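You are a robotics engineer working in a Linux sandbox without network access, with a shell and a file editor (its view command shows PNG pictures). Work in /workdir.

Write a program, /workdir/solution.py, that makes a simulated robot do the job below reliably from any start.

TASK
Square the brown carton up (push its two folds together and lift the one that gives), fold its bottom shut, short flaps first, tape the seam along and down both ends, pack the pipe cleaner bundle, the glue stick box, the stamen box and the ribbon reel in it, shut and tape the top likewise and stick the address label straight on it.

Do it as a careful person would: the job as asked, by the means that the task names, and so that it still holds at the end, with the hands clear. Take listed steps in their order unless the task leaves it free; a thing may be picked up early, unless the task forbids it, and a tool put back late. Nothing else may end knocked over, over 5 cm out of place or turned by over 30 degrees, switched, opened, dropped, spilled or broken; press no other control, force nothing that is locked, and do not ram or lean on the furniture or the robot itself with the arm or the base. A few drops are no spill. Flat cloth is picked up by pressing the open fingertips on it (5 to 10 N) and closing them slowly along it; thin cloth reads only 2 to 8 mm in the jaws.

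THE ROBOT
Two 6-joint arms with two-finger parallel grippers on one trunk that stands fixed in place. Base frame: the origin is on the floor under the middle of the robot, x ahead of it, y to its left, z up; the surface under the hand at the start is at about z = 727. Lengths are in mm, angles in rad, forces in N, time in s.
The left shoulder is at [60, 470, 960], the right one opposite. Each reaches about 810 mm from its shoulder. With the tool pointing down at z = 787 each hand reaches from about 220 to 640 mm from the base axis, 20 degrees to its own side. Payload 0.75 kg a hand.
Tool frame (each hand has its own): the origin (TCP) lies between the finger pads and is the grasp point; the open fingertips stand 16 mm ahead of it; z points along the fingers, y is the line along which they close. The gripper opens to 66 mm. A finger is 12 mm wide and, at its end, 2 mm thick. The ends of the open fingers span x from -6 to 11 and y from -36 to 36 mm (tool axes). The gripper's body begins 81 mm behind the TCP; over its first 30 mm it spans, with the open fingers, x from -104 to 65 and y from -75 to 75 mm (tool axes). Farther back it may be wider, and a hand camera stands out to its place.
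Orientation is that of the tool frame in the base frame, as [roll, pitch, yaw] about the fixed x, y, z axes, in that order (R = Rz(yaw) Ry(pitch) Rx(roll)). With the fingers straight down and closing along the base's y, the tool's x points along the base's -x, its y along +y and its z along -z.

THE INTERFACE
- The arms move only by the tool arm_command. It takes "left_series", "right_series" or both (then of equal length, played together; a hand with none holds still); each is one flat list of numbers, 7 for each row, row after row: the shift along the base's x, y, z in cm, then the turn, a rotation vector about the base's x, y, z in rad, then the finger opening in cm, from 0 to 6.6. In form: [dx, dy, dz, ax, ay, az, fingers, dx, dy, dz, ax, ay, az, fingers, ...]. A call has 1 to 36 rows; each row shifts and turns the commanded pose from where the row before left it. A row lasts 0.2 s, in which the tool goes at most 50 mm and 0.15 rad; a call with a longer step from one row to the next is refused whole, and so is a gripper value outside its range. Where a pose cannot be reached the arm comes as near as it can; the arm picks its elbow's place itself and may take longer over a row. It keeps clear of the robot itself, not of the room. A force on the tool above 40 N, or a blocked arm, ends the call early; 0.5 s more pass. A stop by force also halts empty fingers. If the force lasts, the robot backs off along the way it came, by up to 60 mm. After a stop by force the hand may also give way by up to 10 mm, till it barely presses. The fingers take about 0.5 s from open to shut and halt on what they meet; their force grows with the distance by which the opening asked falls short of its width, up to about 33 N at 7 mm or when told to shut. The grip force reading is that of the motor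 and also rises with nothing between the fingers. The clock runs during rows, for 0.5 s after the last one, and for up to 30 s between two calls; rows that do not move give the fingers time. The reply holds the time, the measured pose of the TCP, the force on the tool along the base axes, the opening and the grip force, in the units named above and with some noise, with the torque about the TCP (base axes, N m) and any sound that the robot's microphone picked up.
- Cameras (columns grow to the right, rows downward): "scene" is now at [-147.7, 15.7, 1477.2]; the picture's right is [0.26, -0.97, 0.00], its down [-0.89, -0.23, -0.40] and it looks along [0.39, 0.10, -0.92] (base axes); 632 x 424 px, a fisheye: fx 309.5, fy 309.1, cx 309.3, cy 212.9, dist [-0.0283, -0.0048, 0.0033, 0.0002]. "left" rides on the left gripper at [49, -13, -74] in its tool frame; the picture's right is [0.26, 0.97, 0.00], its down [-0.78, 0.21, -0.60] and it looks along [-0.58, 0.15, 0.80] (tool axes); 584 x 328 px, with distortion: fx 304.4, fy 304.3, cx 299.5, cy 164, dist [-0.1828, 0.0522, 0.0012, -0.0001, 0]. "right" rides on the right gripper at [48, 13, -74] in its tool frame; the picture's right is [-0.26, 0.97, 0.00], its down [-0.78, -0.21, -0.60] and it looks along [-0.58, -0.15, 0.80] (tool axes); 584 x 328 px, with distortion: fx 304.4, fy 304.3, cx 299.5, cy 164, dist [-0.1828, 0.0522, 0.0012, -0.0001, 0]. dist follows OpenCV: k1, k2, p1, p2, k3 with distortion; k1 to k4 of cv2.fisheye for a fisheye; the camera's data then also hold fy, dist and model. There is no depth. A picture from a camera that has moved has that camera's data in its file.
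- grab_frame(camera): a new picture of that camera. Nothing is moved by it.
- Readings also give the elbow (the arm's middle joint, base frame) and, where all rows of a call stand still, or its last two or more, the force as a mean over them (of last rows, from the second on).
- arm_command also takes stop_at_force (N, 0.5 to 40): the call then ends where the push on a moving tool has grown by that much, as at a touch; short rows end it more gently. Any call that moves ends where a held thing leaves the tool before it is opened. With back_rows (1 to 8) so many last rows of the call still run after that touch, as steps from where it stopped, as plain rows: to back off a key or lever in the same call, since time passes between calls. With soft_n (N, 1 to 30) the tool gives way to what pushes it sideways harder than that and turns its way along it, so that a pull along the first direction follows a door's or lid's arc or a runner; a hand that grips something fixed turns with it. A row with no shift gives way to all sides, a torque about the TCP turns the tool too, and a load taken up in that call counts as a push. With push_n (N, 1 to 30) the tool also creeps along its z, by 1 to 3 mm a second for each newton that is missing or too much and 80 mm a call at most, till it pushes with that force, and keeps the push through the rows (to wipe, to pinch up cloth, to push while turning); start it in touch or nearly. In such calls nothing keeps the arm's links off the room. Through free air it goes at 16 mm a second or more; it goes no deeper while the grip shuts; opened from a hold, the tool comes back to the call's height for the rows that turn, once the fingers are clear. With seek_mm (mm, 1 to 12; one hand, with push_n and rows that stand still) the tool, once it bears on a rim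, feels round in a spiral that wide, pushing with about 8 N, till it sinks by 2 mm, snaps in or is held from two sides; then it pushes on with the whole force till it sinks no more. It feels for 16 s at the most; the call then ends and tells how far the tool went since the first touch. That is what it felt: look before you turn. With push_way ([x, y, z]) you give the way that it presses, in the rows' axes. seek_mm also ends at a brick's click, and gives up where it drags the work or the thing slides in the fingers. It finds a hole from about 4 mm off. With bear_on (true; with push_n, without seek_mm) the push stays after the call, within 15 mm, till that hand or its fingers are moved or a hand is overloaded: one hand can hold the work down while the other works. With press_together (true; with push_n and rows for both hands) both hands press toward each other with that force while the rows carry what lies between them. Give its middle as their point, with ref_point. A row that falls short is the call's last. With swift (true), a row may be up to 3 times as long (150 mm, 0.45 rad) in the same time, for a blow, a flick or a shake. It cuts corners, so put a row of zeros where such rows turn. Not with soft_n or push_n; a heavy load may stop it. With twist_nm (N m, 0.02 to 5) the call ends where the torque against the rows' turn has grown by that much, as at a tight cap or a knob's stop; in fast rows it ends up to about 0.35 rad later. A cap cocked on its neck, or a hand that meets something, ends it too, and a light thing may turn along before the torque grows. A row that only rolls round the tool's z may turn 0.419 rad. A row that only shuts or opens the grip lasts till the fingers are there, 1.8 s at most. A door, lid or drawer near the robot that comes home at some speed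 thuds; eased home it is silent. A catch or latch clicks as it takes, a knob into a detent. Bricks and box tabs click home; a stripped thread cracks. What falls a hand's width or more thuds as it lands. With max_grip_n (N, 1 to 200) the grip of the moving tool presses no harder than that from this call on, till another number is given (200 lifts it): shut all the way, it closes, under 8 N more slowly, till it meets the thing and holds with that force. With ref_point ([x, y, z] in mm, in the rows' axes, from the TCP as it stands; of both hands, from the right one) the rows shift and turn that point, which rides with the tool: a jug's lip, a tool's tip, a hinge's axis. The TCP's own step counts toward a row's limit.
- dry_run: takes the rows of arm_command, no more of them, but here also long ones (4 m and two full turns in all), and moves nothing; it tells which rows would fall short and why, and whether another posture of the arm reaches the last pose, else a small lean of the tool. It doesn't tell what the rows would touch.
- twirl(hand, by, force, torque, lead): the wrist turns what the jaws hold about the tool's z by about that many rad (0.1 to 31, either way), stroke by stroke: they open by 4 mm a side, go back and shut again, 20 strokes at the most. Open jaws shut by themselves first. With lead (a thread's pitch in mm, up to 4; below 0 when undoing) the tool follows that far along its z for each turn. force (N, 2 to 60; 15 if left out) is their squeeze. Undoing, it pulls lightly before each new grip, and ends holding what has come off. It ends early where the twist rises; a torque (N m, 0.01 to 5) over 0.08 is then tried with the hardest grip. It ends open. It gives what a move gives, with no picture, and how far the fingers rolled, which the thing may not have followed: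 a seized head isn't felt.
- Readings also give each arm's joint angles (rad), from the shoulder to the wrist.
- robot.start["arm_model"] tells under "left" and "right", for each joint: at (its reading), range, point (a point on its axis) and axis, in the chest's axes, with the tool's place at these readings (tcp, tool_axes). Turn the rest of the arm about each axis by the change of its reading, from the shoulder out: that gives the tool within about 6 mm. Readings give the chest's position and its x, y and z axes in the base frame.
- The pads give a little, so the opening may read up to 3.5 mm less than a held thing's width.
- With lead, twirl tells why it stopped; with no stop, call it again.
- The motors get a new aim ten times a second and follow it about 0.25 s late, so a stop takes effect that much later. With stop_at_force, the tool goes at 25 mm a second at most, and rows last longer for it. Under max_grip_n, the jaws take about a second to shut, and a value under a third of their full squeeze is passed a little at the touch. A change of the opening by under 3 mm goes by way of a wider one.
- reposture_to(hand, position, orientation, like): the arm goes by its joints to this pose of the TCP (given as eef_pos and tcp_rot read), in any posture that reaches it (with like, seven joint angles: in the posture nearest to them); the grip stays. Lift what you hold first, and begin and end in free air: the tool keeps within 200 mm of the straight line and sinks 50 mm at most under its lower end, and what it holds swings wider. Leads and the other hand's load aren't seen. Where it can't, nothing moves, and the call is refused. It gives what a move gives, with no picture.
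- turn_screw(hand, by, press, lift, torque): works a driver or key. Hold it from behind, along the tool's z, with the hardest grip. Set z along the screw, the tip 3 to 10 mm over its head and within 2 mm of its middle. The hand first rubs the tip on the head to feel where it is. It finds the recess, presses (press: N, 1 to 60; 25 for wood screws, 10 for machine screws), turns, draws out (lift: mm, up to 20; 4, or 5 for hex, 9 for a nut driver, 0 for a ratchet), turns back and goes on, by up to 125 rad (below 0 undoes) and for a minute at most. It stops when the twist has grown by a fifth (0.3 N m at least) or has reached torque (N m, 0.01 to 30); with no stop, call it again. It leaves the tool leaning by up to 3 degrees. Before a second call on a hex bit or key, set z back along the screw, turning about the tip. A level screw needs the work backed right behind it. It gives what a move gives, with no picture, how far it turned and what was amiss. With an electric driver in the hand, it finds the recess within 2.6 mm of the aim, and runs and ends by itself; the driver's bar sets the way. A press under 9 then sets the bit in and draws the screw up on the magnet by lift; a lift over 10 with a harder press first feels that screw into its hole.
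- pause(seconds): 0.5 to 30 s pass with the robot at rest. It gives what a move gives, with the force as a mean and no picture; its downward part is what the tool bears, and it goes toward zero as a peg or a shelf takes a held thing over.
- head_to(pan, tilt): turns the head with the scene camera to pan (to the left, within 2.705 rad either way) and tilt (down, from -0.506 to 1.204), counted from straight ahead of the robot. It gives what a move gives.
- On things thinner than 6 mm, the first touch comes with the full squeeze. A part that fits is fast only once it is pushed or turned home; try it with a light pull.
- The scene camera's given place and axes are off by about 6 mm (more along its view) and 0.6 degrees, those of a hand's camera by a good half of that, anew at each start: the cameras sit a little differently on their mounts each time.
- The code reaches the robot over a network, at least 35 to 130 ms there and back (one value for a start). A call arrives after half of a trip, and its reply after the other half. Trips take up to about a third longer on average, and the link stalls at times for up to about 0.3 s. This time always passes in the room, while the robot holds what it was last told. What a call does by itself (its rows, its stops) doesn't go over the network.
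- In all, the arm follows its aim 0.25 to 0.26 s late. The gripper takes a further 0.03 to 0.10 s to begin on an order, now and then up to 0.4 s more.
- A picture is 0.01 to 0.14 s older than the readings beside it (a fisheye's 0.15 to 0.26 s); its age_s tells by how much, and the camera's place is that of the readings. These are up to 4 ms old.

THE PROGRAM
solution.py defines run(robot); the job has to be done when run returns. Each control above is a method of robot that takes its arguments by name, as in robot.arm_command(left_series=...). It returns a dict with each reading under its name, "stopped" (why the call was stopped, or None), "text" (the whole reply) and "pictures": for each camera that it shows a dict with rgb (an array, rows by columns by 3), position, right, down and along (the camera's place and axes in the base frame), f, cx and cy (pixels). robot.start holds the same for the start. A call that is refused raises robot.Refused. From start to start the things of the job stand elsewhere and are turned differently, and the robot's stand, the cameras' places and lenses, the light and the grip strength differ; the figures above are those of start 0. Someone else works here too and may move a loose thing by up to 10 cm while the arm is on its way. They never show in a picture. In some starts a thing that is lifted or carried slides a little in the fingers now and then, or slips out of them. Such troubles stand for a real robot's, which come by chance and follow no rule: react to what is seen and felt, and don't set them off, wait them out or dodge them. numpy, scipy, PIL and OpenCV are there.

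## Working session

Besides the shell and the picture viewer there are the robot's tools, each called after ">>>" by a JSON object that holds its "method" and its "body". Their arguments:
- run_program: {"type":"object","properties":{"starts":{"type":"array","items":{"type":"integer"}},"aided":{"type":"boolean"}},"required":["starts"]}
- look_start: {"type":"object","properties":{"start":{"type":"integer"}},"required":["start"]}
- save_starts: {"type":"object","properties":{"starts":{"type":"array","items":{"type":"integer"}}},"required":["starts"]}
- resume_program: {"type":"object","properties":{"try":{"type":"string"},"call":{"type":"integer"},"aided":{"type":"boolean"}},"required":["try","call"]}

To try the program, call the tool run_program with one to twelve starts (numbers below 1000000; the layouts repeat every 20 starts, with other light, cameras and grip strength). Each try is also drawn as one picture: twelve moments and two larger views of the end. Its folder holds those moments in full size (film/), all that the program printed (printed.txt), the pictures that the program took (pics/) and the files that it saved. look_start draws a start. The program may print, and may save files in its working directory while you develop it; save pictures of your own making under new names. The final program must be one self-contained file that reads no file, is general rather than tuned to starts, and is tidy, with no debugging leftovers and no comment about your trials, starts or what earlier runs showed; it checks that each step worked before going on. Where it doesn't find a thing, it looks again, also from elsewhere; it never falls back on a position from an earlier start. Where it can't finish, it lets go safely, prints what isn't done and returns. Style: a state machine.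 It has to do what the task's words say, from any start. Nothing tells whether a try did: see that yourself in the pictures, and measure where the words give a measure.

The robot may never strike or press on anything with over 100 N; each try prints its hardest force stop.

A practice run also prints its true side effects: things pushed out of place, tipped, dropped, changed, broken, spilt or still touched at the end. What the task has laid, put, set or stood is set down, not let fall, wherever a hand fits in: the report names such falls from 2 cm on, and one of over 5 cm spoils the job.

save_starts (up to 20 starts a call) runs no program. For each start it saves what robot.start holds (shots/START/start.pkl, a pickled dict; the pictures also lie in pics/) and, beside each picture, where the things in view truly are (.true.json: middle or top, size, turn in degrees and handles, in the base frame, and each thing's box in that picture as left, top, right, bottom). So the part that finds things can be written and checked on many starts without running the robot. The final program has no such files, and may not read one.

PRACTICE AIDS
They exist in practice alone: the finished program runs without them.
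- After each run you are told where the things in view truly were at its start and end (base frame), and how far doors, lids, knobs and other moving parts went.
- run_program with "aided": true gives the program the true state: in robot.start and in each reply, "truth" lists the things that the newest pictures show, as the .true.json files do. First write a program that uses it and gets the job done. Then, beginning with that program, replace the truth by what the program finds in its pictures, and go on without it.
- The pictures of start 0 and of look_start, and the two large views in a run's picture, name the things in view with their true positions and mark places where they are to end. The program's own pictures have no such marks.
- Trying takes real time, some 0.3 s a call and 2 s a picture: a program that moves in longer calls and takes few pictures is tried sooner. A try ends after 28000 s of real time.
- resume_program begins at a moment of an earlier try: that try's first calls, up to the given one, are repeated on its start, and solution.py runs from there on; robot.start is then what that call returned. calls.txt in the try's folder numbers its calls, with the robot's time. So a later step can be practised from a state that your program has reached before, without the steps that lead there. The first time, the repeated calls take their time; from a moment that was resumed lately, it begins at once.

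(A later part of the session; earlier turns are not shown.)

```bash
cd /workdir/dev; cat src/60_tape.py
```

```text
# ------------------------------------------------------------------ taping

# The gun's frame here has its origin in the middle of the roller.
ROLLER_HEIGHT, ROLLER = 29, 12.5
GUN_GRIP = Pose(vec(-192, 32.3, -7), aim(0, 48, 180))
GUN_WEIGHT, GUN_MIDDLE = 5, vec(-117, 42, 0)
GUN_OUTLINE = np.array([(*corner, z) for z in (-27, 27) for corner in
                        np.vstack([disc(54, -103, 60)[::3], disc(ROLLER)[::5], oblong(130, 22, -228, 32)])])
END_WALL = HALF_LENGTH + CARD / 2 + ROLLER       # the roller's y on an end wall
TAIL = 52                                        # how far down the tape goes there


def swivelled(grip, angle, slide=0):
    """A grip on the gun after that has turned between the pads and slid along its handle."""
    return reach(grip.p + 9 * grip.R[:, 2] + X * slide, ry(-angle) @ grip.R, part=9 * Z)


class Taper:
    """Works the tape gun with the right hand, while the left one holds the carton."""

    def __init__(self, bench):
        self.bench, self.rig = bench, bench.rig
        self.grip = GUN_GRIP
        self.home = None

    def hold(self, grip, weight=GUN_WEIGHT):
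        self.grip = grip
        outline, middle, roller = ((points - grip.p) @ grip.R for points in (GUN_OUTLINE, GUN_MIDDLE, ZERO))
        self.rig.arms["right"].carry(outline, weight, middle, roller, 2.3)

    def lying(self, gun, tilt=0, up=0, opening=0):
        """The hand's pose on the gun as it lies, or tilted up on its nose."""
        nose, axes = vec(ROLLER, 0, -ROLLER_HEIGHT), gun.R @ ry(tilt)
        return Pose(gun.p + gun.R @ X * ROLLER + Z * up + axes @ (self.grip.p - nose),
                    axes @ self.grip.R, opening)

    def rolling(self, y, z, lean, x=0):
        """The hand's pose with the roller at a point over the carton's top, and the
        handle leaning ahead from upright."""
        carton = self.bench.carton
        axes = carton.R @ rx(-lean) @ np.column_stack([-Z, -Y, -X])
        return Pose(carton.at(x, y, z + CARD / 2) + axes @ self.grip.p, axes @ self.grip.R, 0)

    def fetch(self):
        bench, rig = self.bench, self.rig
        gun = bench.things["tape gun"]
        bench.fly({"right": bench.view_from("right", gun.p + gun.R @ (-170, 45, ROLLER_HEIGHT), 290)})
        if not bench.spot(gun.name, [rig.picture("right")],
                          Search(gun.p[:2] + (gun.R @ (-103, 60, 0))[:2], 42, (gun.yaw - 15, gun.yaw + 15), 0.45)):
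            raise Trouble("the tape gun is no longer where it was")
        gun, self.grip = bench.things[gun.name], GUN_GRIP
        self.home = self.home or gun
        bench.fly({"right": self.lying(gun, 0, 70, 50)})
        rig.move({"right": self.lying(gun, 0, 40, 50)}, step=15, trim=True)
        rig.move({"right": self.lying(gun, 0, 0, 50)}, step=8)
        rig.move({"right": self.lying(gun)}, hold=4, max_grip_n=200)
        if not 18 < rig.width("right") < 27:
            raise Trouble("the fingers missed the tape gun's handle")
        del bench.things[gun.name]
        self.hold(GUN_GRIP)
        rig.move({"right": [self.lying(gun, *step) for step in ((12, 0), (25, 0), (25, 25), (45, 60))]}, step=12)
        self.hold(swivelled(GUN_GRIP, 5))

    def put_back(self):
        self.bench.fly({"right": self.lying(self.home, 45, 60)})
        self.rig.move({"right": self.lying(self.home, 0, 30)}, step=15)
        self.rig.move({"right": self.lying(self.home, 0, 3)}, step=4)
        self.hold(self.grip, 1)
        self.rig.move({"right": self.lying(self.home)}, rows=2)
        self.rig.release("right", 28)
        self.bench.things["tape gun"] = self.home
        self.rig.move({"right": self.lying(self.home, 0, 80, None)}, step=20)

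    def astride(self, z):
        """The open left hand with a fingertip on each long flap."""
        carton = self.bench.carton
        return reach(carton.at(0, 60, z + CARD / 2), carton.R @ aim(-90, 55), OPEN)

    def aside(self, x, y, z):
        """The shut left hand on the far flap, out of the gun's way."""
        return reach(self.bench.carton.at(x, y, z + CARD / 2), aim(-100, 35, -90), 0)

    def shut_flaps(self):
        self.bench.fly({"left": self.astride(85)})
        self.rig.move({"left": self.astride(3)}, step=6, push={"left": -12 * Z})
        if self.rig.miss("left")[2] > 9:
            raise Trouble("the flaps do not lie flat")

    def see_roller(self):
        """Show the roller to the left hand's camera, to learn how the gun sits in the jaws."""
        self.rig.move({"right": [self.rolling(-150, 35, 0), self.rolling(-25, 28, 0)]}, step=25, hold=1)
        camera, hand = self.rig.picture("left"), self.rig.arms["right"].pose()
        tape = camera.colour("orange")
        edges = [(vec(a, -ROLLER, side * 24), Z * side) for a in (0, -4, -8) for side in (1, -1)]
        edges += [(vec(ROLLER - 1, -5, z), X) for z in range(-15, 16, 6)]
        points, outward = np.array(edges).transpose(1, 0, 2)

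        def agreement(grip):
            inner, outer = (sample(tape, camera.project(
                hand.p + (points + side * np.multiply.outer((0.7, 2, 4), outward) - grip.p) @ grip.R @ hand.R.T))
                for side in (-1, 1))
            return (inner - outer).mean()

        grip = max((swivelled(self.grip, angle, slide) for angle, slide
                    in lattice(np.arange(-9, 9, 0.3), range(-12, 13))), key=agreement)
        if agreement(grip) > 0.4:
            self.hold(grip)
        self.rig.move({"right": self.rolling(-150, 35, 0)}, step=25)

    def tape(self):
        """Roll the tape up one end, along the seam and down the other end, and cut it."""
        rig, carton = self.rig, self.bench.carton

        def roll(force, *steps, **options):
            rig.move({"right": [self.rolling(*step) for step in steps]},
                     push={"right": carton.R @ vec(0, *force)}, **options)

        self.bench.fly({"right": self.rolling(-185, 35, 0)})
        self.shut_flaps()
        self.see_roller()
        roll((0, 0), (-END_WALL - 16, -TAIL, 0), step=20, trim=True)
        rig.heard.clear()
        roll((4, 0), (-END_WALL, -TAIL, 0), step=3, hold=2)
        roll((4, 0), (-END_WALL, -8, 0), step=6)
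        roll((2, 0), (-END_WALL, 2, 0), step=3)
        roll((2, 0), (3 - END_WALL, 18, 0), (-95, 18, 0), (-92, ROLLER, 0), step=3.5)
        roll((2, -8), (-90, ROLLER, 0), rows=4)
        roll((2, -8), (-60, ROLLER, 5), (0, ROLLER, 10), step=7)
        rig.move({"left": self.astride(45)}, step=12, push=RELAXED)
        rig.move({"left": shifted(self.astride(55), carton.R @ (70, 10, 0), 0)})
        rig.travel({"left": self.aside(55, 20, 40)})
        rig.lower("left", self.aside(55, 20, 2), 12)
        roll((1, -8), (50, ROLLER, 25), step=8)
        roll((0.5, -7), (88, ROLLER, 40), step=6)
        roll((0, 0), (100, ROLLER, 45), rows=4)
        roll((0, 0), (END_WALL + 4, ROLLER, 50), (END_WALL + 4, -12, 53), step=4)
        roll((-4, 0), (END_WALL, -14, 53), rows=4)
        roll((-4, 0), (END_WALL, -TAIL, 53), step=5)
        roll((-3, 0), (END_WALL, -TAIL, 35), step=6)
        if "snap" not in rig.heard:
            roll((-3, 0), (END_WALL + 6, -TAIL, 20), step=6)
        roll((0, 0), (END_WALL + 12, -TAIL, 35), rows=4)
        roll((0, 0), (165, -TAIL, 30), (165, 60, 10), step=20)
        rig.move({"left": self.aside(65, 20, 60)}, step=12, push=RELAXED)
        roll((0, 0), (-190, 80, 0))


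# --------------------------------------------------------------- labelling

LABEL_X = 38                                     # the label's place across the carton's top
LABEL_HEADING = -25                              # that of the fingers, from the label's length


class Labeller:
    """Takes the label off its feeder by the end that stands out, and sticks it on."""

    def __init__(self, bench):
        self.bench, self.rig = bench, bench.rig

    def peel(self):
        bench, rig = self.bench, self.rig
        label = bench.things["label"]
        close_by = Search(label.p[:2], 21, (label.yaw - 12, label.yaw + 12), 0.45)
        bench.fly({"left": bench.view_from("left", label.p + 75 * Z, 230)})
        if not bench.spot("label", [rig.picture("left")], close_by):
            raise Trouble("the label is no longer where it was")
        label = bench.things["label"]

        def jaws(x, z, opening):
            return reach(label.p + label.R @ (x, 0, 75 + z), label.R @ aim(LABEL_HEADING, 14, -90), opening)

        bench.fly({"left": jaws(-85, 25, 30)}, bend=-1)
        rig.move({"left": jaws(-61, 2, 30)}, step=12, trim=True)
        rig.move({"left": jaws(-33, 0, 30)}, step=6)
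        rig.move({"left": jaws(-33, 0, 0)}, hold=4, max_grip_n=200)
        rig.move({"left": [jaws(-46, 1, 0), jaws(-76, 3, 0), jaws(-116, 8, 0)]}, step=6)
        rig.move({"left": jaws(-120, 110, 0)}, step=20)
        if bench.spot("label", [rig.picture("scene")], close_by._replace(spread=7, needed=0.7)):
            raise Trouble("the label stayed on its feeder")

    def stick(self):
        rig, carton = self.rig, self.bench.carton

        def jaws(y, z, opening=0):
            return reach(carton.at(LABEL_X, y, z + CARD / 2), carton.R @ aim(LABEL_HEADING - 90, 16, -90), opening)

        def finger(y, z, x=0):
            return reach(carton.at(LABEL_X + x, y, z + CARD / 2), carton.R @ aim(60, 50), 0)

        self.bench.fly({"right": finger(-60, 70)})
        self.bench.fly({"left": jaws(42, 80)}, bend=-1)
        rig.move({"left": jaws(42, 45)}, step=12, trim=True)
        rig.move({"left": jaws(42, 7), "right": finger(-15, 30)}, step=5)
        rig.lower("right", finger(-15, 4), 6)
        rig.move({"left": jaws(42, 11, 10)}, hold=3)
        rig.move({"left": jaws(80, 11, 10)}, step=5)
        rig.move({"left": jaws(150, 70, 10), "right": finger(-15, 25)}, step=20, push=RELAXED)
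        for x, y in ((0, 10), (-15, 35), (15, 35), (15, -20), (-15, -20)):
            rig.move({"right": finger(y, 22, x)}, step=15)
            rig.lower("right", finger(y, 4, x), 6)
            rig.move({"right": finger(y, 22, x)}, step=6, push=RELAXED)

    def see_label(self):
        """By how many degrees the label on the carton is askew."""
        camera = self.bench.see_carton()
        carton = self.bench.carton
        guesses = (Thing("label", at_height(carton.at(LABEL_X + x, 9 + y, 0), carton.place[2] + 90),
                         carton.top[2] + CARD / 2 - 75) for x, y in lattice(*[range(-18, 19, 6)] * 2))
        label = refine(max(guesses, key=lambda guess: guess.match(camera, guess.place, 6)), [camera])
        if label.score < 0.35:
            raise Trouble("the label is not on the carton")
        return abs(wrap(label.yaw - carton.place[2], 90))
```

```bash
cd /workdir/dev; cat src/80_job.py
```

```text
# ------------------------------------------------------------------ the job

FOLDING_YAW, TAPING_YAW = 3, 44
# Poses (x, y, z, heading, pitch, roll) that show the table to the hands' cameras in many postures.
CALIBRATION_VIEWS = {
    "left": [(280, 100, 880, -105, 35, 0), (400, 100, 880, -60, 75, 90), (280, -20, 1000, -30, 35, 180),
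             (280, 100, 940, -60, 90, 0), (460, 40, 940, -105, 15, -135), (460, 100, 940, -90, 15, 135),
             (280, 40, 1000, -105, 55, -135), (340, -20, 880, -30, 35, 0)],
    "right": [(460, -360, 880, 105, 75, -45), (340, -300, 880, 90, 90, 45), (280, -300, 1000, 60, 55, 90),
              (400, -420, 940, 90, 15, 135), (460, -420, 880, 30, 35, 180), (460, -300, 940, 90, 15, -135),
              (340, -420, 1000, 60, 35, 180), (460, -300, 880, 30, 90, 90)]}
MOST_FAILURES, MOST_STEPS = 5, 120


class Job:
    """The state machine. Each state is a method that gives the name of the next one.
    After a failure it goes on with self.state, which a state may set for that case."""

    def __init__(self, robot):
        self.rig = Rig(robot)
        self.bench = Bench(self.rig)
        self.handler, self.folder = Handler(self.bench), Folder(self.bench)
        self.taper, self.labeller = Taper(self.bench), Labeller(self.bench)
        self.state = "survey"
        self.done, self.failures = Counter(), Counter()
        self.loose = list(ITEMS)
        self.to_do = ["square the carton up", "shut and tape its bottom", "pack the items",
                      "shut and tape its top", "stick the label on straight"]

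    def run(self):
        for _ in range(MOST_STEPS):
            state = self.state
            if self.attempt(state, lambda: setattr(self, "state", getattr(self, state)())):
                self.done[state] += 1
            else:
                self.failures[state] += 1
                self.let_go()
            if self.state is None or self.failures[state] >= MOST_FAILURES:
                break
        self.attempt("park", self.bench.park)
        print("Not done: " + "; ".join(self.to_do) if self.to_do else "The job is done.")

    def attempt(self, name, action, *arguments):
        try:
            action(*arguments)
        except (Trouble, self.rig.robot.Refused) as trouble:
            print(f"{name}: {trouble}")
            return False
        return True

    def let_go(self):
        """Stop pressing, put back what the hands hold, and draw them away."""
        self.attempt("let go", lambda: self.rig.move({hand: arm.goal for hand, arm in self.rig.arms.items()},
                                                     rows=4, push=RELAXED))
        for hand in HANDS:
            self.attempt("let go", self.free_hand, hand)

    def free_hand(self, hand):
        arm = self.rig.arms[hand]
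        if not arm.loaded or self.rig.width(hand) < 12:
            self.rig.release(hand, 6)
        elif arm.weight < 1:
            self.handler.put_back(hand)
        else:
            self.taper.put_back()
        self.rig.back_off(hand, 50)

    def work_place(self, yaw):
        return vec(360, np.clip(self.bench.things["mat"].place[1] + 30, -200, -155), yaw)

    def survey(self):
        """Look at the table from many postures, to learn where the hands truly are."""
        rig, bench = self.rig, self.bench
        bench.turn_head(*HEAD_POSES[0])
        scene = bench.look_for("mat", "flat carton")
        for name in ("label", *ITEMS):
            bench.spot(name, [scene])
        shots = [Shot("scene", scene, None)]
        for views in zip(*CALIBRATION_VIEWS.values()):
            rig.travel({hand: Pose(vec(*view[:3]), aim(*view[3:]), OPEN)
                        for hand, view in zip(HANDS, views)}, hold=1)
            shots += [Shot(hand, rig.picture(hand), rig.arms[hand].readings) for hand in HANDS]
        if min(calibrate(rig, shots, list(bench.things.values())).values()) < 120:
            raise Trouble("the cameras do not agree on the table")
        bench.look_for("tape gun", "label")
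        return "make_room"

    def clear(self, camera, zones=()):
        """Move one item that is in the zones, or that no hand could pick up beside the
        open carton. False if none was moved."""
        opened = Carton(self.work_place(FOLDING_YAW), False, {"near": -50, "far": -50})
        work = [Block(self.work_place(yaw), (HALF_WIDTH + 8, HALF_LENGTH + 8), 900)
                for yaw in np.linspace(FOLDING_YAW, TAPING_YAW, 3)]

        def handy(item):
            return gap(item.footprint(), work) > 8 and any(self.handler.grasps(item, opened.blocks()))

        return any(self.handler.shift(item.name, camera, zones, handy)
                   for item in map(self.bench.things.get, self.loose)
                   if gap(item.footprint(), zones) < 8 or not handy(item))

    def make_room(self):
        """Drag the flat carton to where both hands reach its folds."""
        camera = self.bench.look_for(*ITEMS)
        place = self.bench.see_flat(camera)
        if self.done["make_room"] > 14:
            return "square"
        drag = self.folder.plan_drag(place) if self.folder.hindrance(place) else None
        if self.clear(camera, squaring_room(place, dragged(place, *drag) if drag else place)):
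            return "make_room"
        if drag:
            self.folder.drag(place, *drag)
            return "make_room"
        return "square"

    def square(self):
        bench = self.bench
        flat = bench.carton is None
        self.state = "make_room" if flat else "check_square"
        tube = Tube(bench.things["flat carton"].place, 2) if flat else bench.carton
        self.folder.square(tube, (0, 1, -1, 2, -2)[self.failures["square"]])
        bench.things.pop("flat carton", None)
        bench.carton = Tube(tube.place, 90)
        return "check_square"

    def check_square(self):
        self.folder.stand_by()
        self.bench.see_tube()
        return "square" if self.bench.carton.angle < (78 if self.done["square"] < 3 else 70) else "stand_up"

    def see_carton(self, swing=0):
        self.folder.stand_by()
        return self.bench.see_carton(swing)

    def stand_up(self):
        """Stand the squared carton up at the work place, its bottom on top."""
        if self.clear(self.bench.look_for(*ITEMS)):
            return "stand_up"
        self.folder.stand_by()
        self.bench.see_tube()
        self.folder.carry(Carton(self.work_place(FOLDING_YAW), True), 55, (90, 180), offset=28)
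        return "check_standing"

    def check_standing(self):
        try:
            self.see_carton()
        except Trouble:
            self.bench.carton = Tube(self.work_place(FOLDING_YAW) - 75 * Y, 90)
            self.state = "check_square"
            raise
        self.to_do.pop(0)
        return "fold_short_flaps"

    def fold_short_flaps(self):
        self.see_carton()
        self.folder.fold_short_flaps()
        return "fold_long_flaps"

    def fold_long_flaps(self):
        self.see_carton(swing=16)
        self.folder.fold_long_flaps()
        return "crease_long_flaps"

    def crease_long_flaps(self):
        self.see_carton(swing=16)
        self.folder.crease_long_flaps()
        return "turn_for_taping"

    def turn_for_taping(self):
        self.see_carton(swing=16)
        carton = self.bench.carton
        goal = Carton(self.work_place(TAPING_YAW), carton.stilts, carton.flaps)
        if (abs(goal.place - carton.place) > (16, 16, 5)).any():
            self.folder.carry(goal, 8, force=8 if carton.stilts else 10)
        return "fetch_gun"

    def fetch_gun(self):
        if self.failures["fetch_gun"] or "tape gun" not in self.bench.things:
            self.bench.look_for("tape gun")
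        self.taper.fetch()
        return "tape"

    def tape(self):
        self.state = "check_tape"
        self.bench.see_carton(swing=8)
        self.taper.tape()
        self.taper.put_back()
        return "check_tape"

    def check_tape(self):
        """The tape has to lie along the whole seam and keep the flaps shut."""
        self.folder.stand_by()
        if not self.bench.see_taped():
            self.state = "turn_for_taping"
            raise Trouble("the tape does not cover the seam")
        self.to_do.pop(0)
        return "turn_over" if self.bench.carton.stilts else "stick_label"

    def turn_over(self):
        self.see_carton()
        self.folder.carry(Carton(self.work_place(FOLDING_YAW), False), 55, (0, 180))
        return "spread_flaps"

    def spread_flaps(self):
        self.see_carton(swing=16)
        if max(self.bench.carton.flaps[name] for name in LONG_FLAP.values()) < -38 + 4 * self.done["spread_flaps"]:
            return "pack"
        self.folder.spread_long_flaps()
        return "spread_flaps"

    def pack(self):
        """Pack the next item, or have the left hand bring it within the right one's reach."""
        camera = self.bench.look_for(*self.loose)
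        self.bench.see_carton()
        for _ in self.loose:
            name = self.loose[0]
            grasp = next(self.handler.packing_grasps(self.bench.things[name]), None)
            if grasp:
                self.state = "check_packed"
                self.handler.pack(name, grasp)
                return "check_packed"
            if self.handler.shift(name, camera, (), lambda item: any(self.handler.packing_grasps(item, 6))):
                return "pack"
            self.loose.append(self.loose.pop(0))
        raise Trouble("cannot get any item within the right hand's reach")

    def check_packed(self):
        if not self.handler.see_packed(self.loose[:1]):
            self.state = "pack"
            raise Trouble(f"the {self.loose[0]} is not in the carton")
        self.loose.pop(0)
        if self.loose:
            return "pack"
        self.to_do.pop(0)
        return "fold_short_flaps"

    def stick_label(self):
        self.bench.look_for("label")
        self.bench.see_carton()
        self.labeller.peel()
        self.state = "check_label"
        self.labeller.stick()
        return "check_label"

    def check_label(self):
        self.bench.park()
        self.state = "stick_label"
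        if self.labeller.see_label() < 10:
            self.to_do.pop(0)
        return None


def run(robot):
    Job(robot).run()
```

```bash
cd /workdir/dev; cat src/10_base.py src/20_rig.py
```

```text
"""Set up, tape, pack, shut and label a carton with two arms.

The job is a state machine (class Job). Every state looks before it acts and
checks its result; one that fails is tried again a few times. Lengths are in
mm and forces in N. Joint angles are in rad, all other angles in degrees.
"""
import copy
import itertools
import math
from collections import Counter, namedtuple

import cv2
import numpy as np
from scipy.optimize import least_squares
from scipy.spatial.transform import Rotation


class Trouble(Exception):
    """A step did not work."""


class OutOfReach(Trouble):
    """An arm cannot take a pose."""


class Stopped(Trouble):
    """The robot ended a move early."""


# ---------------------------------------------------------------- geometry

X, Y, Z = np.eye(3)
ZERO = np.zeros(3)
Pose = namedtuple("Pose", "p R grip", defaults=(None,))


def vec(*values):
    return np.array(values, float)


def norm(v):
    return float(np.linalg.norm(v))


def unit(v):
    return np.asarray(v, float) / norm(v)


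def sin(degrees):
    return math.sin(math.radians(degrees))


def cos(degrees):
    return math.cos(math.radians(degrees))


def rx(a):
    return np.array([[1, 0, 0], [0, cos(a), -sin(a)], [0, sin(a), cos(a)]])


def ry(a):
    return np.array([[cos(a), 0, sin(a)], [0, 1, 0], [-sin(a), 0, cos(a)]])


def rz(a):
    return np.array([[cos(a), -sin(a), 0], [sin(a), cos(a), 0], [0, 0, 1]])


def rotvec(matrix):
    return Rotation.from_matrix(matrix).as_rotvec()


def rotmat(vector):
    return cv2.Rodrigues(np.array(vector, float))[0]


def orthogonal(columns):
    u, _, v = np.linalg.svd(np.array(columns, float).T)
    return u @ v


def heading_of(v):
    return math.degrees(math.atan2(v[1], v[0]))


def wrap(angle, period=360):
    return (angle + period / 2) % period - period / 2


def at_height(point, z):
    return vec(point[0], point[1], z)


def lattice(*ranges):
    return np.array(list(itertools.product(*ranges)), float)


def aim(heading, pitch, roll=0):
    """Tool axes for fingers that point to a heading, by pitch below level.
    With no roll the hand's camera is underneath and the jaws close sideways."""
    return rz(heading) @ ry(pitch + 90) @ rz(roll)


def reach(point, axes, grip=None, part=(0, 0, 16)):
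    """The pose that brings a part of the hand, by default its tip, to a point."""
    return Pose(np.asarray(point, float) - axes @ part, axes, grip)


def carried(pose, start, end):
    """A pose that rides along with a body from one place to another."""
    turn = end.R @ start.R.T
    return Pose(end.p + turn @ (pose.p - start.p), turn @ pose.R, pose.grip)


def shifted(pose, shift, grip=None):
    return Pose(pose.p + shift, pose.R, pose.grip if grip is None else grip)


# -------------------------------------------------------------------- arms

HANDS = ("left", "right")
SIDE = {"left": 1, "right": -1}
OPEN = 66
UPPER_ARM, FOREARM, HAND, CRANK = 305.94, 300.0, 199.8, 11.247
JOINT_RANGE = np.array([[-3.054, 3.054], [-1.815, 1.222], [0.035, 3.106],
                        [-3.054, 3.054], [-1.833, 2.199], [-3.054, 3.054]])
JOINT_STIFFNESS = vec(43, 265, 227, 78, 37, 10.4) * 1000
JOINT_FRICTION = vec(2.5, 3.7, 6, 3, 4.3, 2.7) / 1000
FRICTION_PER_SAG = vec(0, 0.52, 0.2, 0.2, 0, 0.3)
SAG_PER_LEVER = np.array([[0, 0, 0, 0], [11.6, 13, 0.6, 0], [0, 6, 2, 0],
                          [0, 0, 8, 0], [0, 0, 6.5, 0], [0, 0, 0, -3]]) / 1000
HAND_BODY = np.vstack([lattice((-26, 23), range(-75, 76, 30), (-80, -105)),
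                       lattice((65,), (-22, 22), (-72, -110)),
                       lattice((-101,), (-21, 21), (-96,)), lattice((-111,), (-21, 21), (-117, -135)),
                       lattice((-25, 25), (-28, 28), (-200,))])
FINGER = np.vstack([lattice((-5, 11), (-1, 4), (17,)), lattice((-10, 20), (1, 17), (-20,)),
                    lattice((-15, 29), (3, 27), (-50,)), lattice((-5, 29), (4, 28), (-75,))])
NOTHING = np.zeros((0, 3))


def hand_points(pose, cargo=NOTHING):
    """Points on the outside of a hand, and of what it holds."""
    finger = FINGER + Y * (OPEN if pose.grip is None else pose.grip) / 2
    finger = np.linspace(finger[:-4], finger[4:], 4).reshape(-1, 3)
    return pose.p + np.vstack([finger, finger * (1, -1, 1), HAND_BODY, cargo]) @ pose.R.T


class Arm:
    """One arm's kinematics and calibration, and what it was last told."""

    def __init__(self, name, shoulder):
        side = SIDE[name]
        self.name = name
        self.shoulder = shoulder
        self.signs = vec(-side, 1, 1, -side, 1, -side)
        self.offset = np.zeros(6)        # true joint angles less their readings
        self.mount = None                # the hand camera's pose in the tool frame
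        self.readings = np.zeros(6)
        self.drive = np.zeros(6)         # the way each joint last turned, -1 to 1
        self.command, self.goal = None, Pose(ZERO, np.eye(3), OPEN)
        self.trims = 0
        self.push = ZERO
        self.carry()

    def carry(self, cargo=NOTHING, weight=0.0, middle=ZERO, tip=(0, 0, 16), play=1.0):
        """Set the load: its outline, weight and middle, the point of it that presses,
        and how loosely it rolls in the jaws."""
        self.cargo, self.weight, self.middle = cargo, weight, middle
        self.tip, self.play = vec(*tip), play

    @property
    def loaded(self):
        return len(self.cargo) > 0

    def chain(self, joints):
        """Joint axes, a point on each of them, and the tool's axes."""
        q = np.degrees(joints * self.signs)
        base = rz(q[0])
        elbow = self.shoulder + base @ ry(q[1] + CRANK) @ Z * UPPER_ARM
        fore = base @ ry(q[1] + q[2] - 90)
        wrist = elbow + fore[:, 0] * FOREARM
        hand = fore @ rx(q[3]) @ ry(q[4])
        axes = np.array([Z, base[:, 1], base[:, 1], fore[:, 0], hand[:, 1], hand[:, 0]])
        points = np.array([self.shoulder, self.shoulder, elbow, wrist, wrist, wrist])
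        return axes * self.signs[:, None], points, hand @ rx(q[5]) @ ry(90)

    def forward(self, joints):
        _, points, tool = self.chain(joints)
        return Pose(points[-1] + tool[:, 2] * HAND, tool)

    def stretch(self, pose):
        return norm(pose.p - pose.R[:, 2] * HAND - self.shoulder)

    def inverse(self, pose, near=None, bend=1):
        """Joint angles for a pose: nearest to near, else with the wrist bent forward (1) or back."""
        wrist = pose.p - pose.R[:, 2] * HAND - self.shoulder
        span = norm(wrist)
        if not 100 < span < UPPER_ARM + FOREARM - 1:
            raise OutOfReach(f"the {self.name} arm does not reach {pose.p.round()}")
        rise = math.acos((UPPER_ARM**2 + span**2 - FOREARM**2) / (2 * UPPER_ARM * span))
        crook = math.acos((UPPER_ARM**2 + FOREARM**2 - span**2) / (2 * UPPER_ARM * FOREARM))
        swing = heading_of(wrist)
        lift = math.degrees(math.acos(wrist[2] / span) - rise) - CRANK
        elbow = 180 - math.degrees(crook) + CRANK
        m = (rz(swing) @ ry(lift + elbow - 90)).T @ pose.R @ ry(-90)
        ways = [self.signs * [*np.radians([swing, lift, elbow]),
                              math.atan2(s * m[1, 0], -s * m[2, 0]),
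                              s * math.acos(np.clip(m[0, 0], -1, 1)),
                              math.atan2(s * m[0, 1], s * m[0, 2])] for s in (bend, -bend)]
        return ways[0] if near is None else min(ways, key=lambda q: abs(q - near).max())

    def slack(self, joints):
        read = joints - self.offset
        return min((read - JOINT_RANGE[:, 0]).min(), (JOINT_RANGE[:, 1] - read).min())

    def can_reach(self, *poses, stretch=595):
        return all(110 < self.stretch(pose) < stretch and self.slack(self.inverse(pose)) > 0.06
                   for pose in poses)

    def pose(self):
        return self.forward(self.readings + self.offset)

    def lead(self, joints, drive, push):
        """How far the soft joints have to be told beyond the angles wanted, to
        make up for their sag and friction and for the load, and to push."""
        axes, points, tool = self.chain(joints)
        links = np.array([(points[2] - points[0]) / UPPER_ARM,
                          (points[3] - points[2]) / FOREARM, tool[:, 2], tool[:, 0]])
        levers = np.outer(axes[:, 1], links[:, 0]) - np.outer(axes[:, 0], links[:, 1])
        sag = (levers * SAG_PER_LEVER).sum(1)
        friction = JOINT_FRICTION + abs(sag) * FRICTION_PER_SAG
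        tcp = points[-1] + tool[:, 2] * HAND
        torque = (np.cross(axes, tcp + tool @ self.tip - points) @ push
                  + np.cross(axes, tcp + tool @ self.middle - points) @ Z * self.weight)
        torque[5] *= self.play
        return 0.85 * friction * drive - sag + torque / JOINT_STIFFNESS

    def resync(self):
        """Work out from the readings what the arm is being told."""
        self.push, self.trims, self.goal = ZERO, 0, self.pose()._replace(grip=self.goal.grip)
        self.command = self.forward(self.readings + self.lead(self.readings, self.drive, ZERO))

    def trim(self):
        """After a move through free air, learn from what is left of the way."""
        gain = max(0.3, 0.9 / (1 + self.trims))
        now = self.pose()
        self.trims += 1
        self.command = Pose(self.command.p + gain * (now.p - self.goal.p),
                            rotmat(gain * rotvec(now.R @ self.goal.R.T)) @ self.command.R)

    def row(self, pose, joints, before, push):
        """The row of arm_command that takes the hand one step on, to a true pose."""
        self.drive = np.clip(self.drive + (joints - before) / 0.004, -1, 1)
        told = self.forward(joints - self.offset + self.lead(joints, self.drive, push))
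        shift, turn = told.p - self.command.p, rotvec(told.R @ self.command.R.T)
        shift *= 49 / max(49, norm(shift))
        turn *= 0.148 / max(0.148, norm(turn))
        self.command = Pose(self.command.p + shift, rotmat(turn) @ self.command.R)
        self.goal, self.push = pose, push
        return [float(v) for v in (*shift / 10, *turn, min(pose.grip / 10, 6.6))]

    def points(self, pose):
        """Points on the hand, on what it holds and under the forearm."""
        axes, joints, _ = self.chain(self.inverse(pose))
        forearm = np.linspace(joints[2], joints[3], 8)[2:, None] + np.outer((-28, 28), axes[1]) - 28 * Z
        return np.vstack([hand_points(pose, self.cargo), *forearm])

    def lowest(self, pose):
        return hand_points(pose, self.cargo)[:, 2].min()

    def raised(self, pose, level):
        """A pose lifted till the hand is above a level, and drawn in if that is out of reach."""
        pose = shifted(pose, Z * max(0, level - self.lowest(pose)))
        while self.stretch(pose) > 597:
            wrist = pose.p - pose.R[:, 2] * HAND
            pose = shifted(pose, 4 * unit(at_height(self.shoulder + 240 * X - wrist, 0)))
        return pose

    def swing(self, start, target, count, bend):
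        """Poses to a target with the wrist's joints turning evenly and the wrist on a
        straight line, raised where the hand would dip under its two ends."""
        first, last = self.inverse(start, self.readings), self.inverse(target, bend=bend)
        poses = []
        for share in np.linspace(0, 1, count + 1)[1:]:
            ends = ((1 - share, start), (share, target))
            axes = self.forward(first + share * (last - first)).R
            wrist = sum(k * (end.p - end.R[:, 2] * HAND) for k, end in ends)
            joints = self.inverse(Pose(wrist + axes[:, 2] * HAND, axes))
            joints[3:] = (first + share * (last - first))[3:]
            floor = sum(k * self.lowest(end) for k, end in ends) - 3
            while (self.lowest(pose := self.forward(joints)._replace(grip=target.grip)) < floor
                   and joints[1] > -1.5):
                joints[1] -= 0.01
            poses.append(pose)
        return poses
# ----------------------------------------------------------------- cameras

# Colours as log(red / green), log(blue / green) and log(green / the table's green).
PALETTE = [("brown", 0.2, -0.32, 0.0), ("brown", 0.2, -0.28, -0.7), ("orange", 0.42, -0.78, -0.2),
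           ("slate", -0.22, 0.21, -0.4), ("blue", -0.42, 0.34, -0.2), ("blue", -0.8, 0.42, -0.2),
           ("pale", -0.2, 0.16, 0.35), ("lilac", 0.11, 0.24, 0.1), ("pink", 0.27, 0.11, 0.1),
           ("red", 0.8, 0.1, -0.7), ("white", 0.0, 0.0, 0.5), ("dark", -0.04, 0.04, -0.6),
           ("green", -0.3, -0.15, -0.3)]


class Camera:
    """A picture with the place and the lens of the camera that took it."""

    def __init__(self, picture):
        self.p = vec(*picture["position"])
        self.R = orthogonal([picture["right"], picture["down"], picture["along"]])
        self.given = Pose(self.p, self.R)
        self.focal = vec(picture["f"], picture["fy"])
        self.centre = vec(picture["cx"], picture["cy"])
        self.lens = vec(*picture["dist"])
        self.fisheye = picture["model"] == "fisheye"
        self.rgb = np.asarray(picture["rgb"], np.float32)
        self.clear = np.ones(self.rgb.shape[:2], np.float32)   # 0 where the robot is in the way
        smooth = cv2.GaussianBlur(self.rgb, (0, 0), 0.7)
        self.slopes = np.dstack(np.gradient(smooth[..., ::2], axis=(1, 0)))
        logs = np.log(smooth + 8)
        tint = np.dstack([logs[..., 0] - logs[..., 1], logs[..., 2] - logs[..., 1], logs[..., 1]])
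        brown = (abs(tint[..., 0] - 0.2) < 0.13) & (abs(tint[..., 1] + 0.32) < 0.14)
        usual = np.median(tint[brown], axis=0) if brown.mean() > 0.03 else vec(0.2, -0.32, 4.9)
        self.tint = (tint - usual + PALETTE[0][1:]).astype(np.float32)
        self.classes = np.argmin([((self.tint - entry[1:]) ** 2) @ (1, 1, 0.03)
                                  for entry in PALETTE], axis=0)

    def colour(self, names):
        """1 where the picture has one of these colours, else 0."""
        return np.float32([entry[0] in names.split() for entry in PALETTE])[self.classes] * self.clear

    def placed(self, position, axes):
        other = copy.copy(self)
        other.p, other.R = position, axes
        return other

    def project(self, points):
        v = (np.asarray(points, float) - self.p) @ self.R
        k = self.lens
        if self.fisheye:
            r = np.hypot(v[..., 0], v[..., 1]) + 1e-9
            t = np.arctan2(r, v[..., 2])
            flat = v[..., :2] * (t * np.polyval([*k[::-1], 1], t * t) / r)[..., None]
        else:
            depth = np.maximum(v[..., 2], 0.3 * np.hypot(v[..., 0], v[..., 1]) + 1e-9)
            x, y = v[..., 0] / depth, v[..., 1] / depth
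            r2 = x * x + y * y
            scale = 1 + r2 * (k[0] + r2 * (k[1] + r2 * k[4]))
            flat = np.stack([x * scale + 2 * k[2] * x * y + k[3] * (r2 + 2 * x * x),
                             y * scale + 2 * k[3] * x * y + k[2] * (r2 + 2 * y * y)], -1)
        return flat * self.focal + self.centre

    def hide(self, corners):
        """Mark what a convex body covers in the picture."""
        points = np.linspace(corners[:, None], corners[None], 7).reshape(-1, 3)
        v = (points - self.p) @ self.R
        points = points[v[:, 2] > 0.45 * np.hypot(v[:, 0], v[:, 1])]
        if len(points):
            hull = cv2.convexHull(self.project(points).astype(np.int32))
            cv2.fillConvexPoly(self.clear, hull, 0)
            cv2.polylines(self.clear, [hull], True, 0, 3 if self.fisheye else 21)


def sample(image, pixels):
    """The image's values at any array of pixel positions; zero outside it."""
    pixels = np.asarray(pixels, np.float32)
    count = pixels[..., 0].size
    grid = np.resize(pixels, (count // 1024 + 1, min(count, 1024), 2))
    values = cv2.remap(image, grid, None, cv2.INTER_LINEAR)
    return values.reshape(-1, *image.shape[2:])[:count].reshape(*pixels.shape[:-1],
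                                                                *image.shape[2:])


# ------------------------------------------------------------------- robot

PLATFORM = lattice((-100, 176), (-610, 610), (770, 828))          # the slab that the arms stand on
BALL = np.array([unit(v) for v in itertools.product((-1, 0, 1), repeat=3) if sum(map(abs, v)) % 2])


class Rig:
    """The robot, moved by where its hands truly are."""

    def __init__(self, robot):
        self.robot = robot
        self.reply = robot.start
        self.heard = []
        self.scene_shift, self.scene_turn = ZERO, np.eye(3)
        chest = vec(*self.reply["chest position"]).round()
        self.arms = {hand: Arm(hand, chest + (60, 470 * SIDE[hand], 0)) for hand in HANDS}
        self.take(self.reply)
        for hand, arm in self.arms.items():
            arm.resync()
            camera = Camera(robot.start["pictures"][hand])
            arm.mount = Pose((camera.p - arm.goal.p) @ arm.goal.R, arm.goal.R.T @ camera.R)

    def take(self, reply):
        self.reply = reply
        for hand, arm in self.arms.items():
            arm.readings = np.delete(vec(*reply[hand + "_joint angles"]), 2)
        for line in reply.get("text", "").splitlines():
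            if line.startswith("heard:"):
                self.heard += line[6:].replace(",", " ").split()

    def width(self, hand):
        return self.reply[hand + "_grip_width"]

    def miss(self, hand):
        """From where a hand's tip was sent to where it is."""
        arm = self.arms[hand]
        now = arm.pose()
        return now.p - arm.goal.p + (now.R - arm.goal.R) @ arm.tip

    def move(self, paths, step=35, turn=0.11, rows=1, hold=0, push=None, trim=False, **options):
        """Lead hands through poses on straight lines, by step mm and turn rad a row
        at most. push gives the force that a hand builds up on the way."""
        paths = {hand: [way] if isinstance(way, Pose) else way for hand, way in paths.items()}
        plans = self._divide(paths, step, turn, rows)
        steps = {}
        for hand, plan in plans.items():
            arm = self.arms[hand]
            joints = [arm.inverse(arm.goal, arm.readings)]
            for pose in plan:
                joints.append(arm.inverse(pose, joints[-1]))
                if arm.slack(joints[-1]) < min(0.02, arm.slack(joints[0])):
                    raise OutOfReach(f"the {hand} arm would run into a joint's stop")
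            force = (push or {}).get(hand, arm.push)
            forces = np.linspace(arm.push, force, len(plan) + 1)[1:]
            steps[hand] = list(zip(plan, joints[1:], joints, forces))
            steps[hand] += [(plan[-1], joints[-1], joints[-1], force)] * hold
        for start in range(0, max(map(len, steps.values())), 36):
            series = {hand + "_series": [v for s in some[start:start + 36]
                                         for v in self.arms[hand].row(*s)]
                      for hand, some in steps.items()}
            self.take(self.robot.arm_command(**series, **options))
            if self.reply["stopped"]:
                for hand in paths:
                    self.arms[hand].resync()
                raise Stopped(self.reply["stopped"])
        if trim:
            for hand in paths:
                self.arms[hand].trim()

    def _divide(self, paths, step, turn, rows):
        """One pose a row for each hand, all hands passing their n-th pose together."""
        plans = {hand: [self.arms[hand].goal] for hand in paths}
        for n in range(max(map(len, paths.values()))):
            legs = {hand: (plans[hand][-1], way[min(n, len(way) - 1)])
                    for hand, way in paths.items()}
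            count = math.ceil(max(max(rows, norm(b.p - a.p) / step, norm(rotvec(b.R @ a.R.T)) / turn)
                                  for a, b in legs.values()))
            for hand, (a, b) in legs.items():
                grip = a.grip if b.grip is None else b.grip
                about = rotvec(b.R @ a.R.T)
                plans[hand] += [Pose(a.p + k * (b.p - a.p), rotmat(k * about) @ a.R, grip)
                                for k in np.linspace(0, 1, count + 1)[1:]]
        return {hand: plan[1:] for hand, plan in plans.items()}

    def travel(self, targets, bend=1, pace=0.125, **options):
        """Bring hands to other postures through free air."""
        arms = {hand: self.arms[hand] for hand in targets}
        count = 1
        for hand, arm in arms.items():
            way = [arm.goal] + arm.swing(arm.goal, targets[hand], 8, bend)
            for a, b in zip(way, way[1:]):
                count = max(count, 8 * norm(rotvec(b.R @ a.R.T)) / pace,
                            8 * norm(b.p - a.p) / (330 * pace))
            change = arm.inverse(targets[hand], bend=bend) - arm.readings
            count = max(count, abs(change).max() / (1.5 * pace))
        self.move({hand: arm.swing(arm.goal, targets[hand], math.ceil(count), bend)
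                   for hand, arm in arms.items()}, step=48, turn=0.145, trim=True, **options)

    def lower(self, hand, pose, force=0):
        """Bring a hand down on something, slowly at the end, and press on it."""
        self.move({hand: shifted(pose, Z * 10)}, step=16)
        self.move({hand: pose}, rows=4 + round(force / 3), push={hand: -force * Z})

    def release(self, hand, by):
        """Stop pressing, and open the jaws a little."""
        arm = self.arms[hand]
        arm.carry()
        self.move({hand: arm.goal._replace(grip=min(OPEN, self.width(hand) + by))}, hold=3,
                  push={hand: ZERO})

    def back_off(self, hand, distance):
        goal = self.arms[hand].goal
        self.move({hand: shifted(goal, -distance * goal.R[:, 2])}, step=20, push={hand: ZERO})

    def locate(self, name, camera, readings=None):
        """The camera put where it truly was when its arm had these readings."""
        if name == "scene":
            return camera.placed(camera.given.p + self.scene_shift, self.scene_turn @ camera.given.R)
        arm = self.arms[name]
        tool = arm.forward((arm.readings if readings is None else readings) + arm.offset)
        return camera.placed(tool.p + tool.R @ arm.mount.p, tool.R @ arm.mount.R)

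    def picture(self, name):
        """A new picture, with the camera where it truly is and the robot masked out."""
        camera = self.locate(name, Camera(self.robot.grab_frame(camera=name)["pictures"][name]))
        for y in np.linspace(-0.9, 0.9, 10):
            camera.hide(PLATFORM * (1, 0.1, 1) + Y * y * PLATFORM[-1, 1])
        for hand, arm in self.arms.items():
            tool = arm.pose()
            for side in (1, -1):
                finger = (FINGER + Y * self.width(hand) / 2) * (1, side, 1)
                camera.hide(tool.p + finger @ tool.R.T)
            if hand != name:
                camera.hide(tool.p + HAND_BODY @ tool.R.T)
                joints = arm.chain(arm.readings + arm.offset)[1]
                for ends in (joints[1:3], joints[2:4]):
                    camera.hide((ends[:, None] + 42 * BALL).reshape(-1, 3))
        return camera
```

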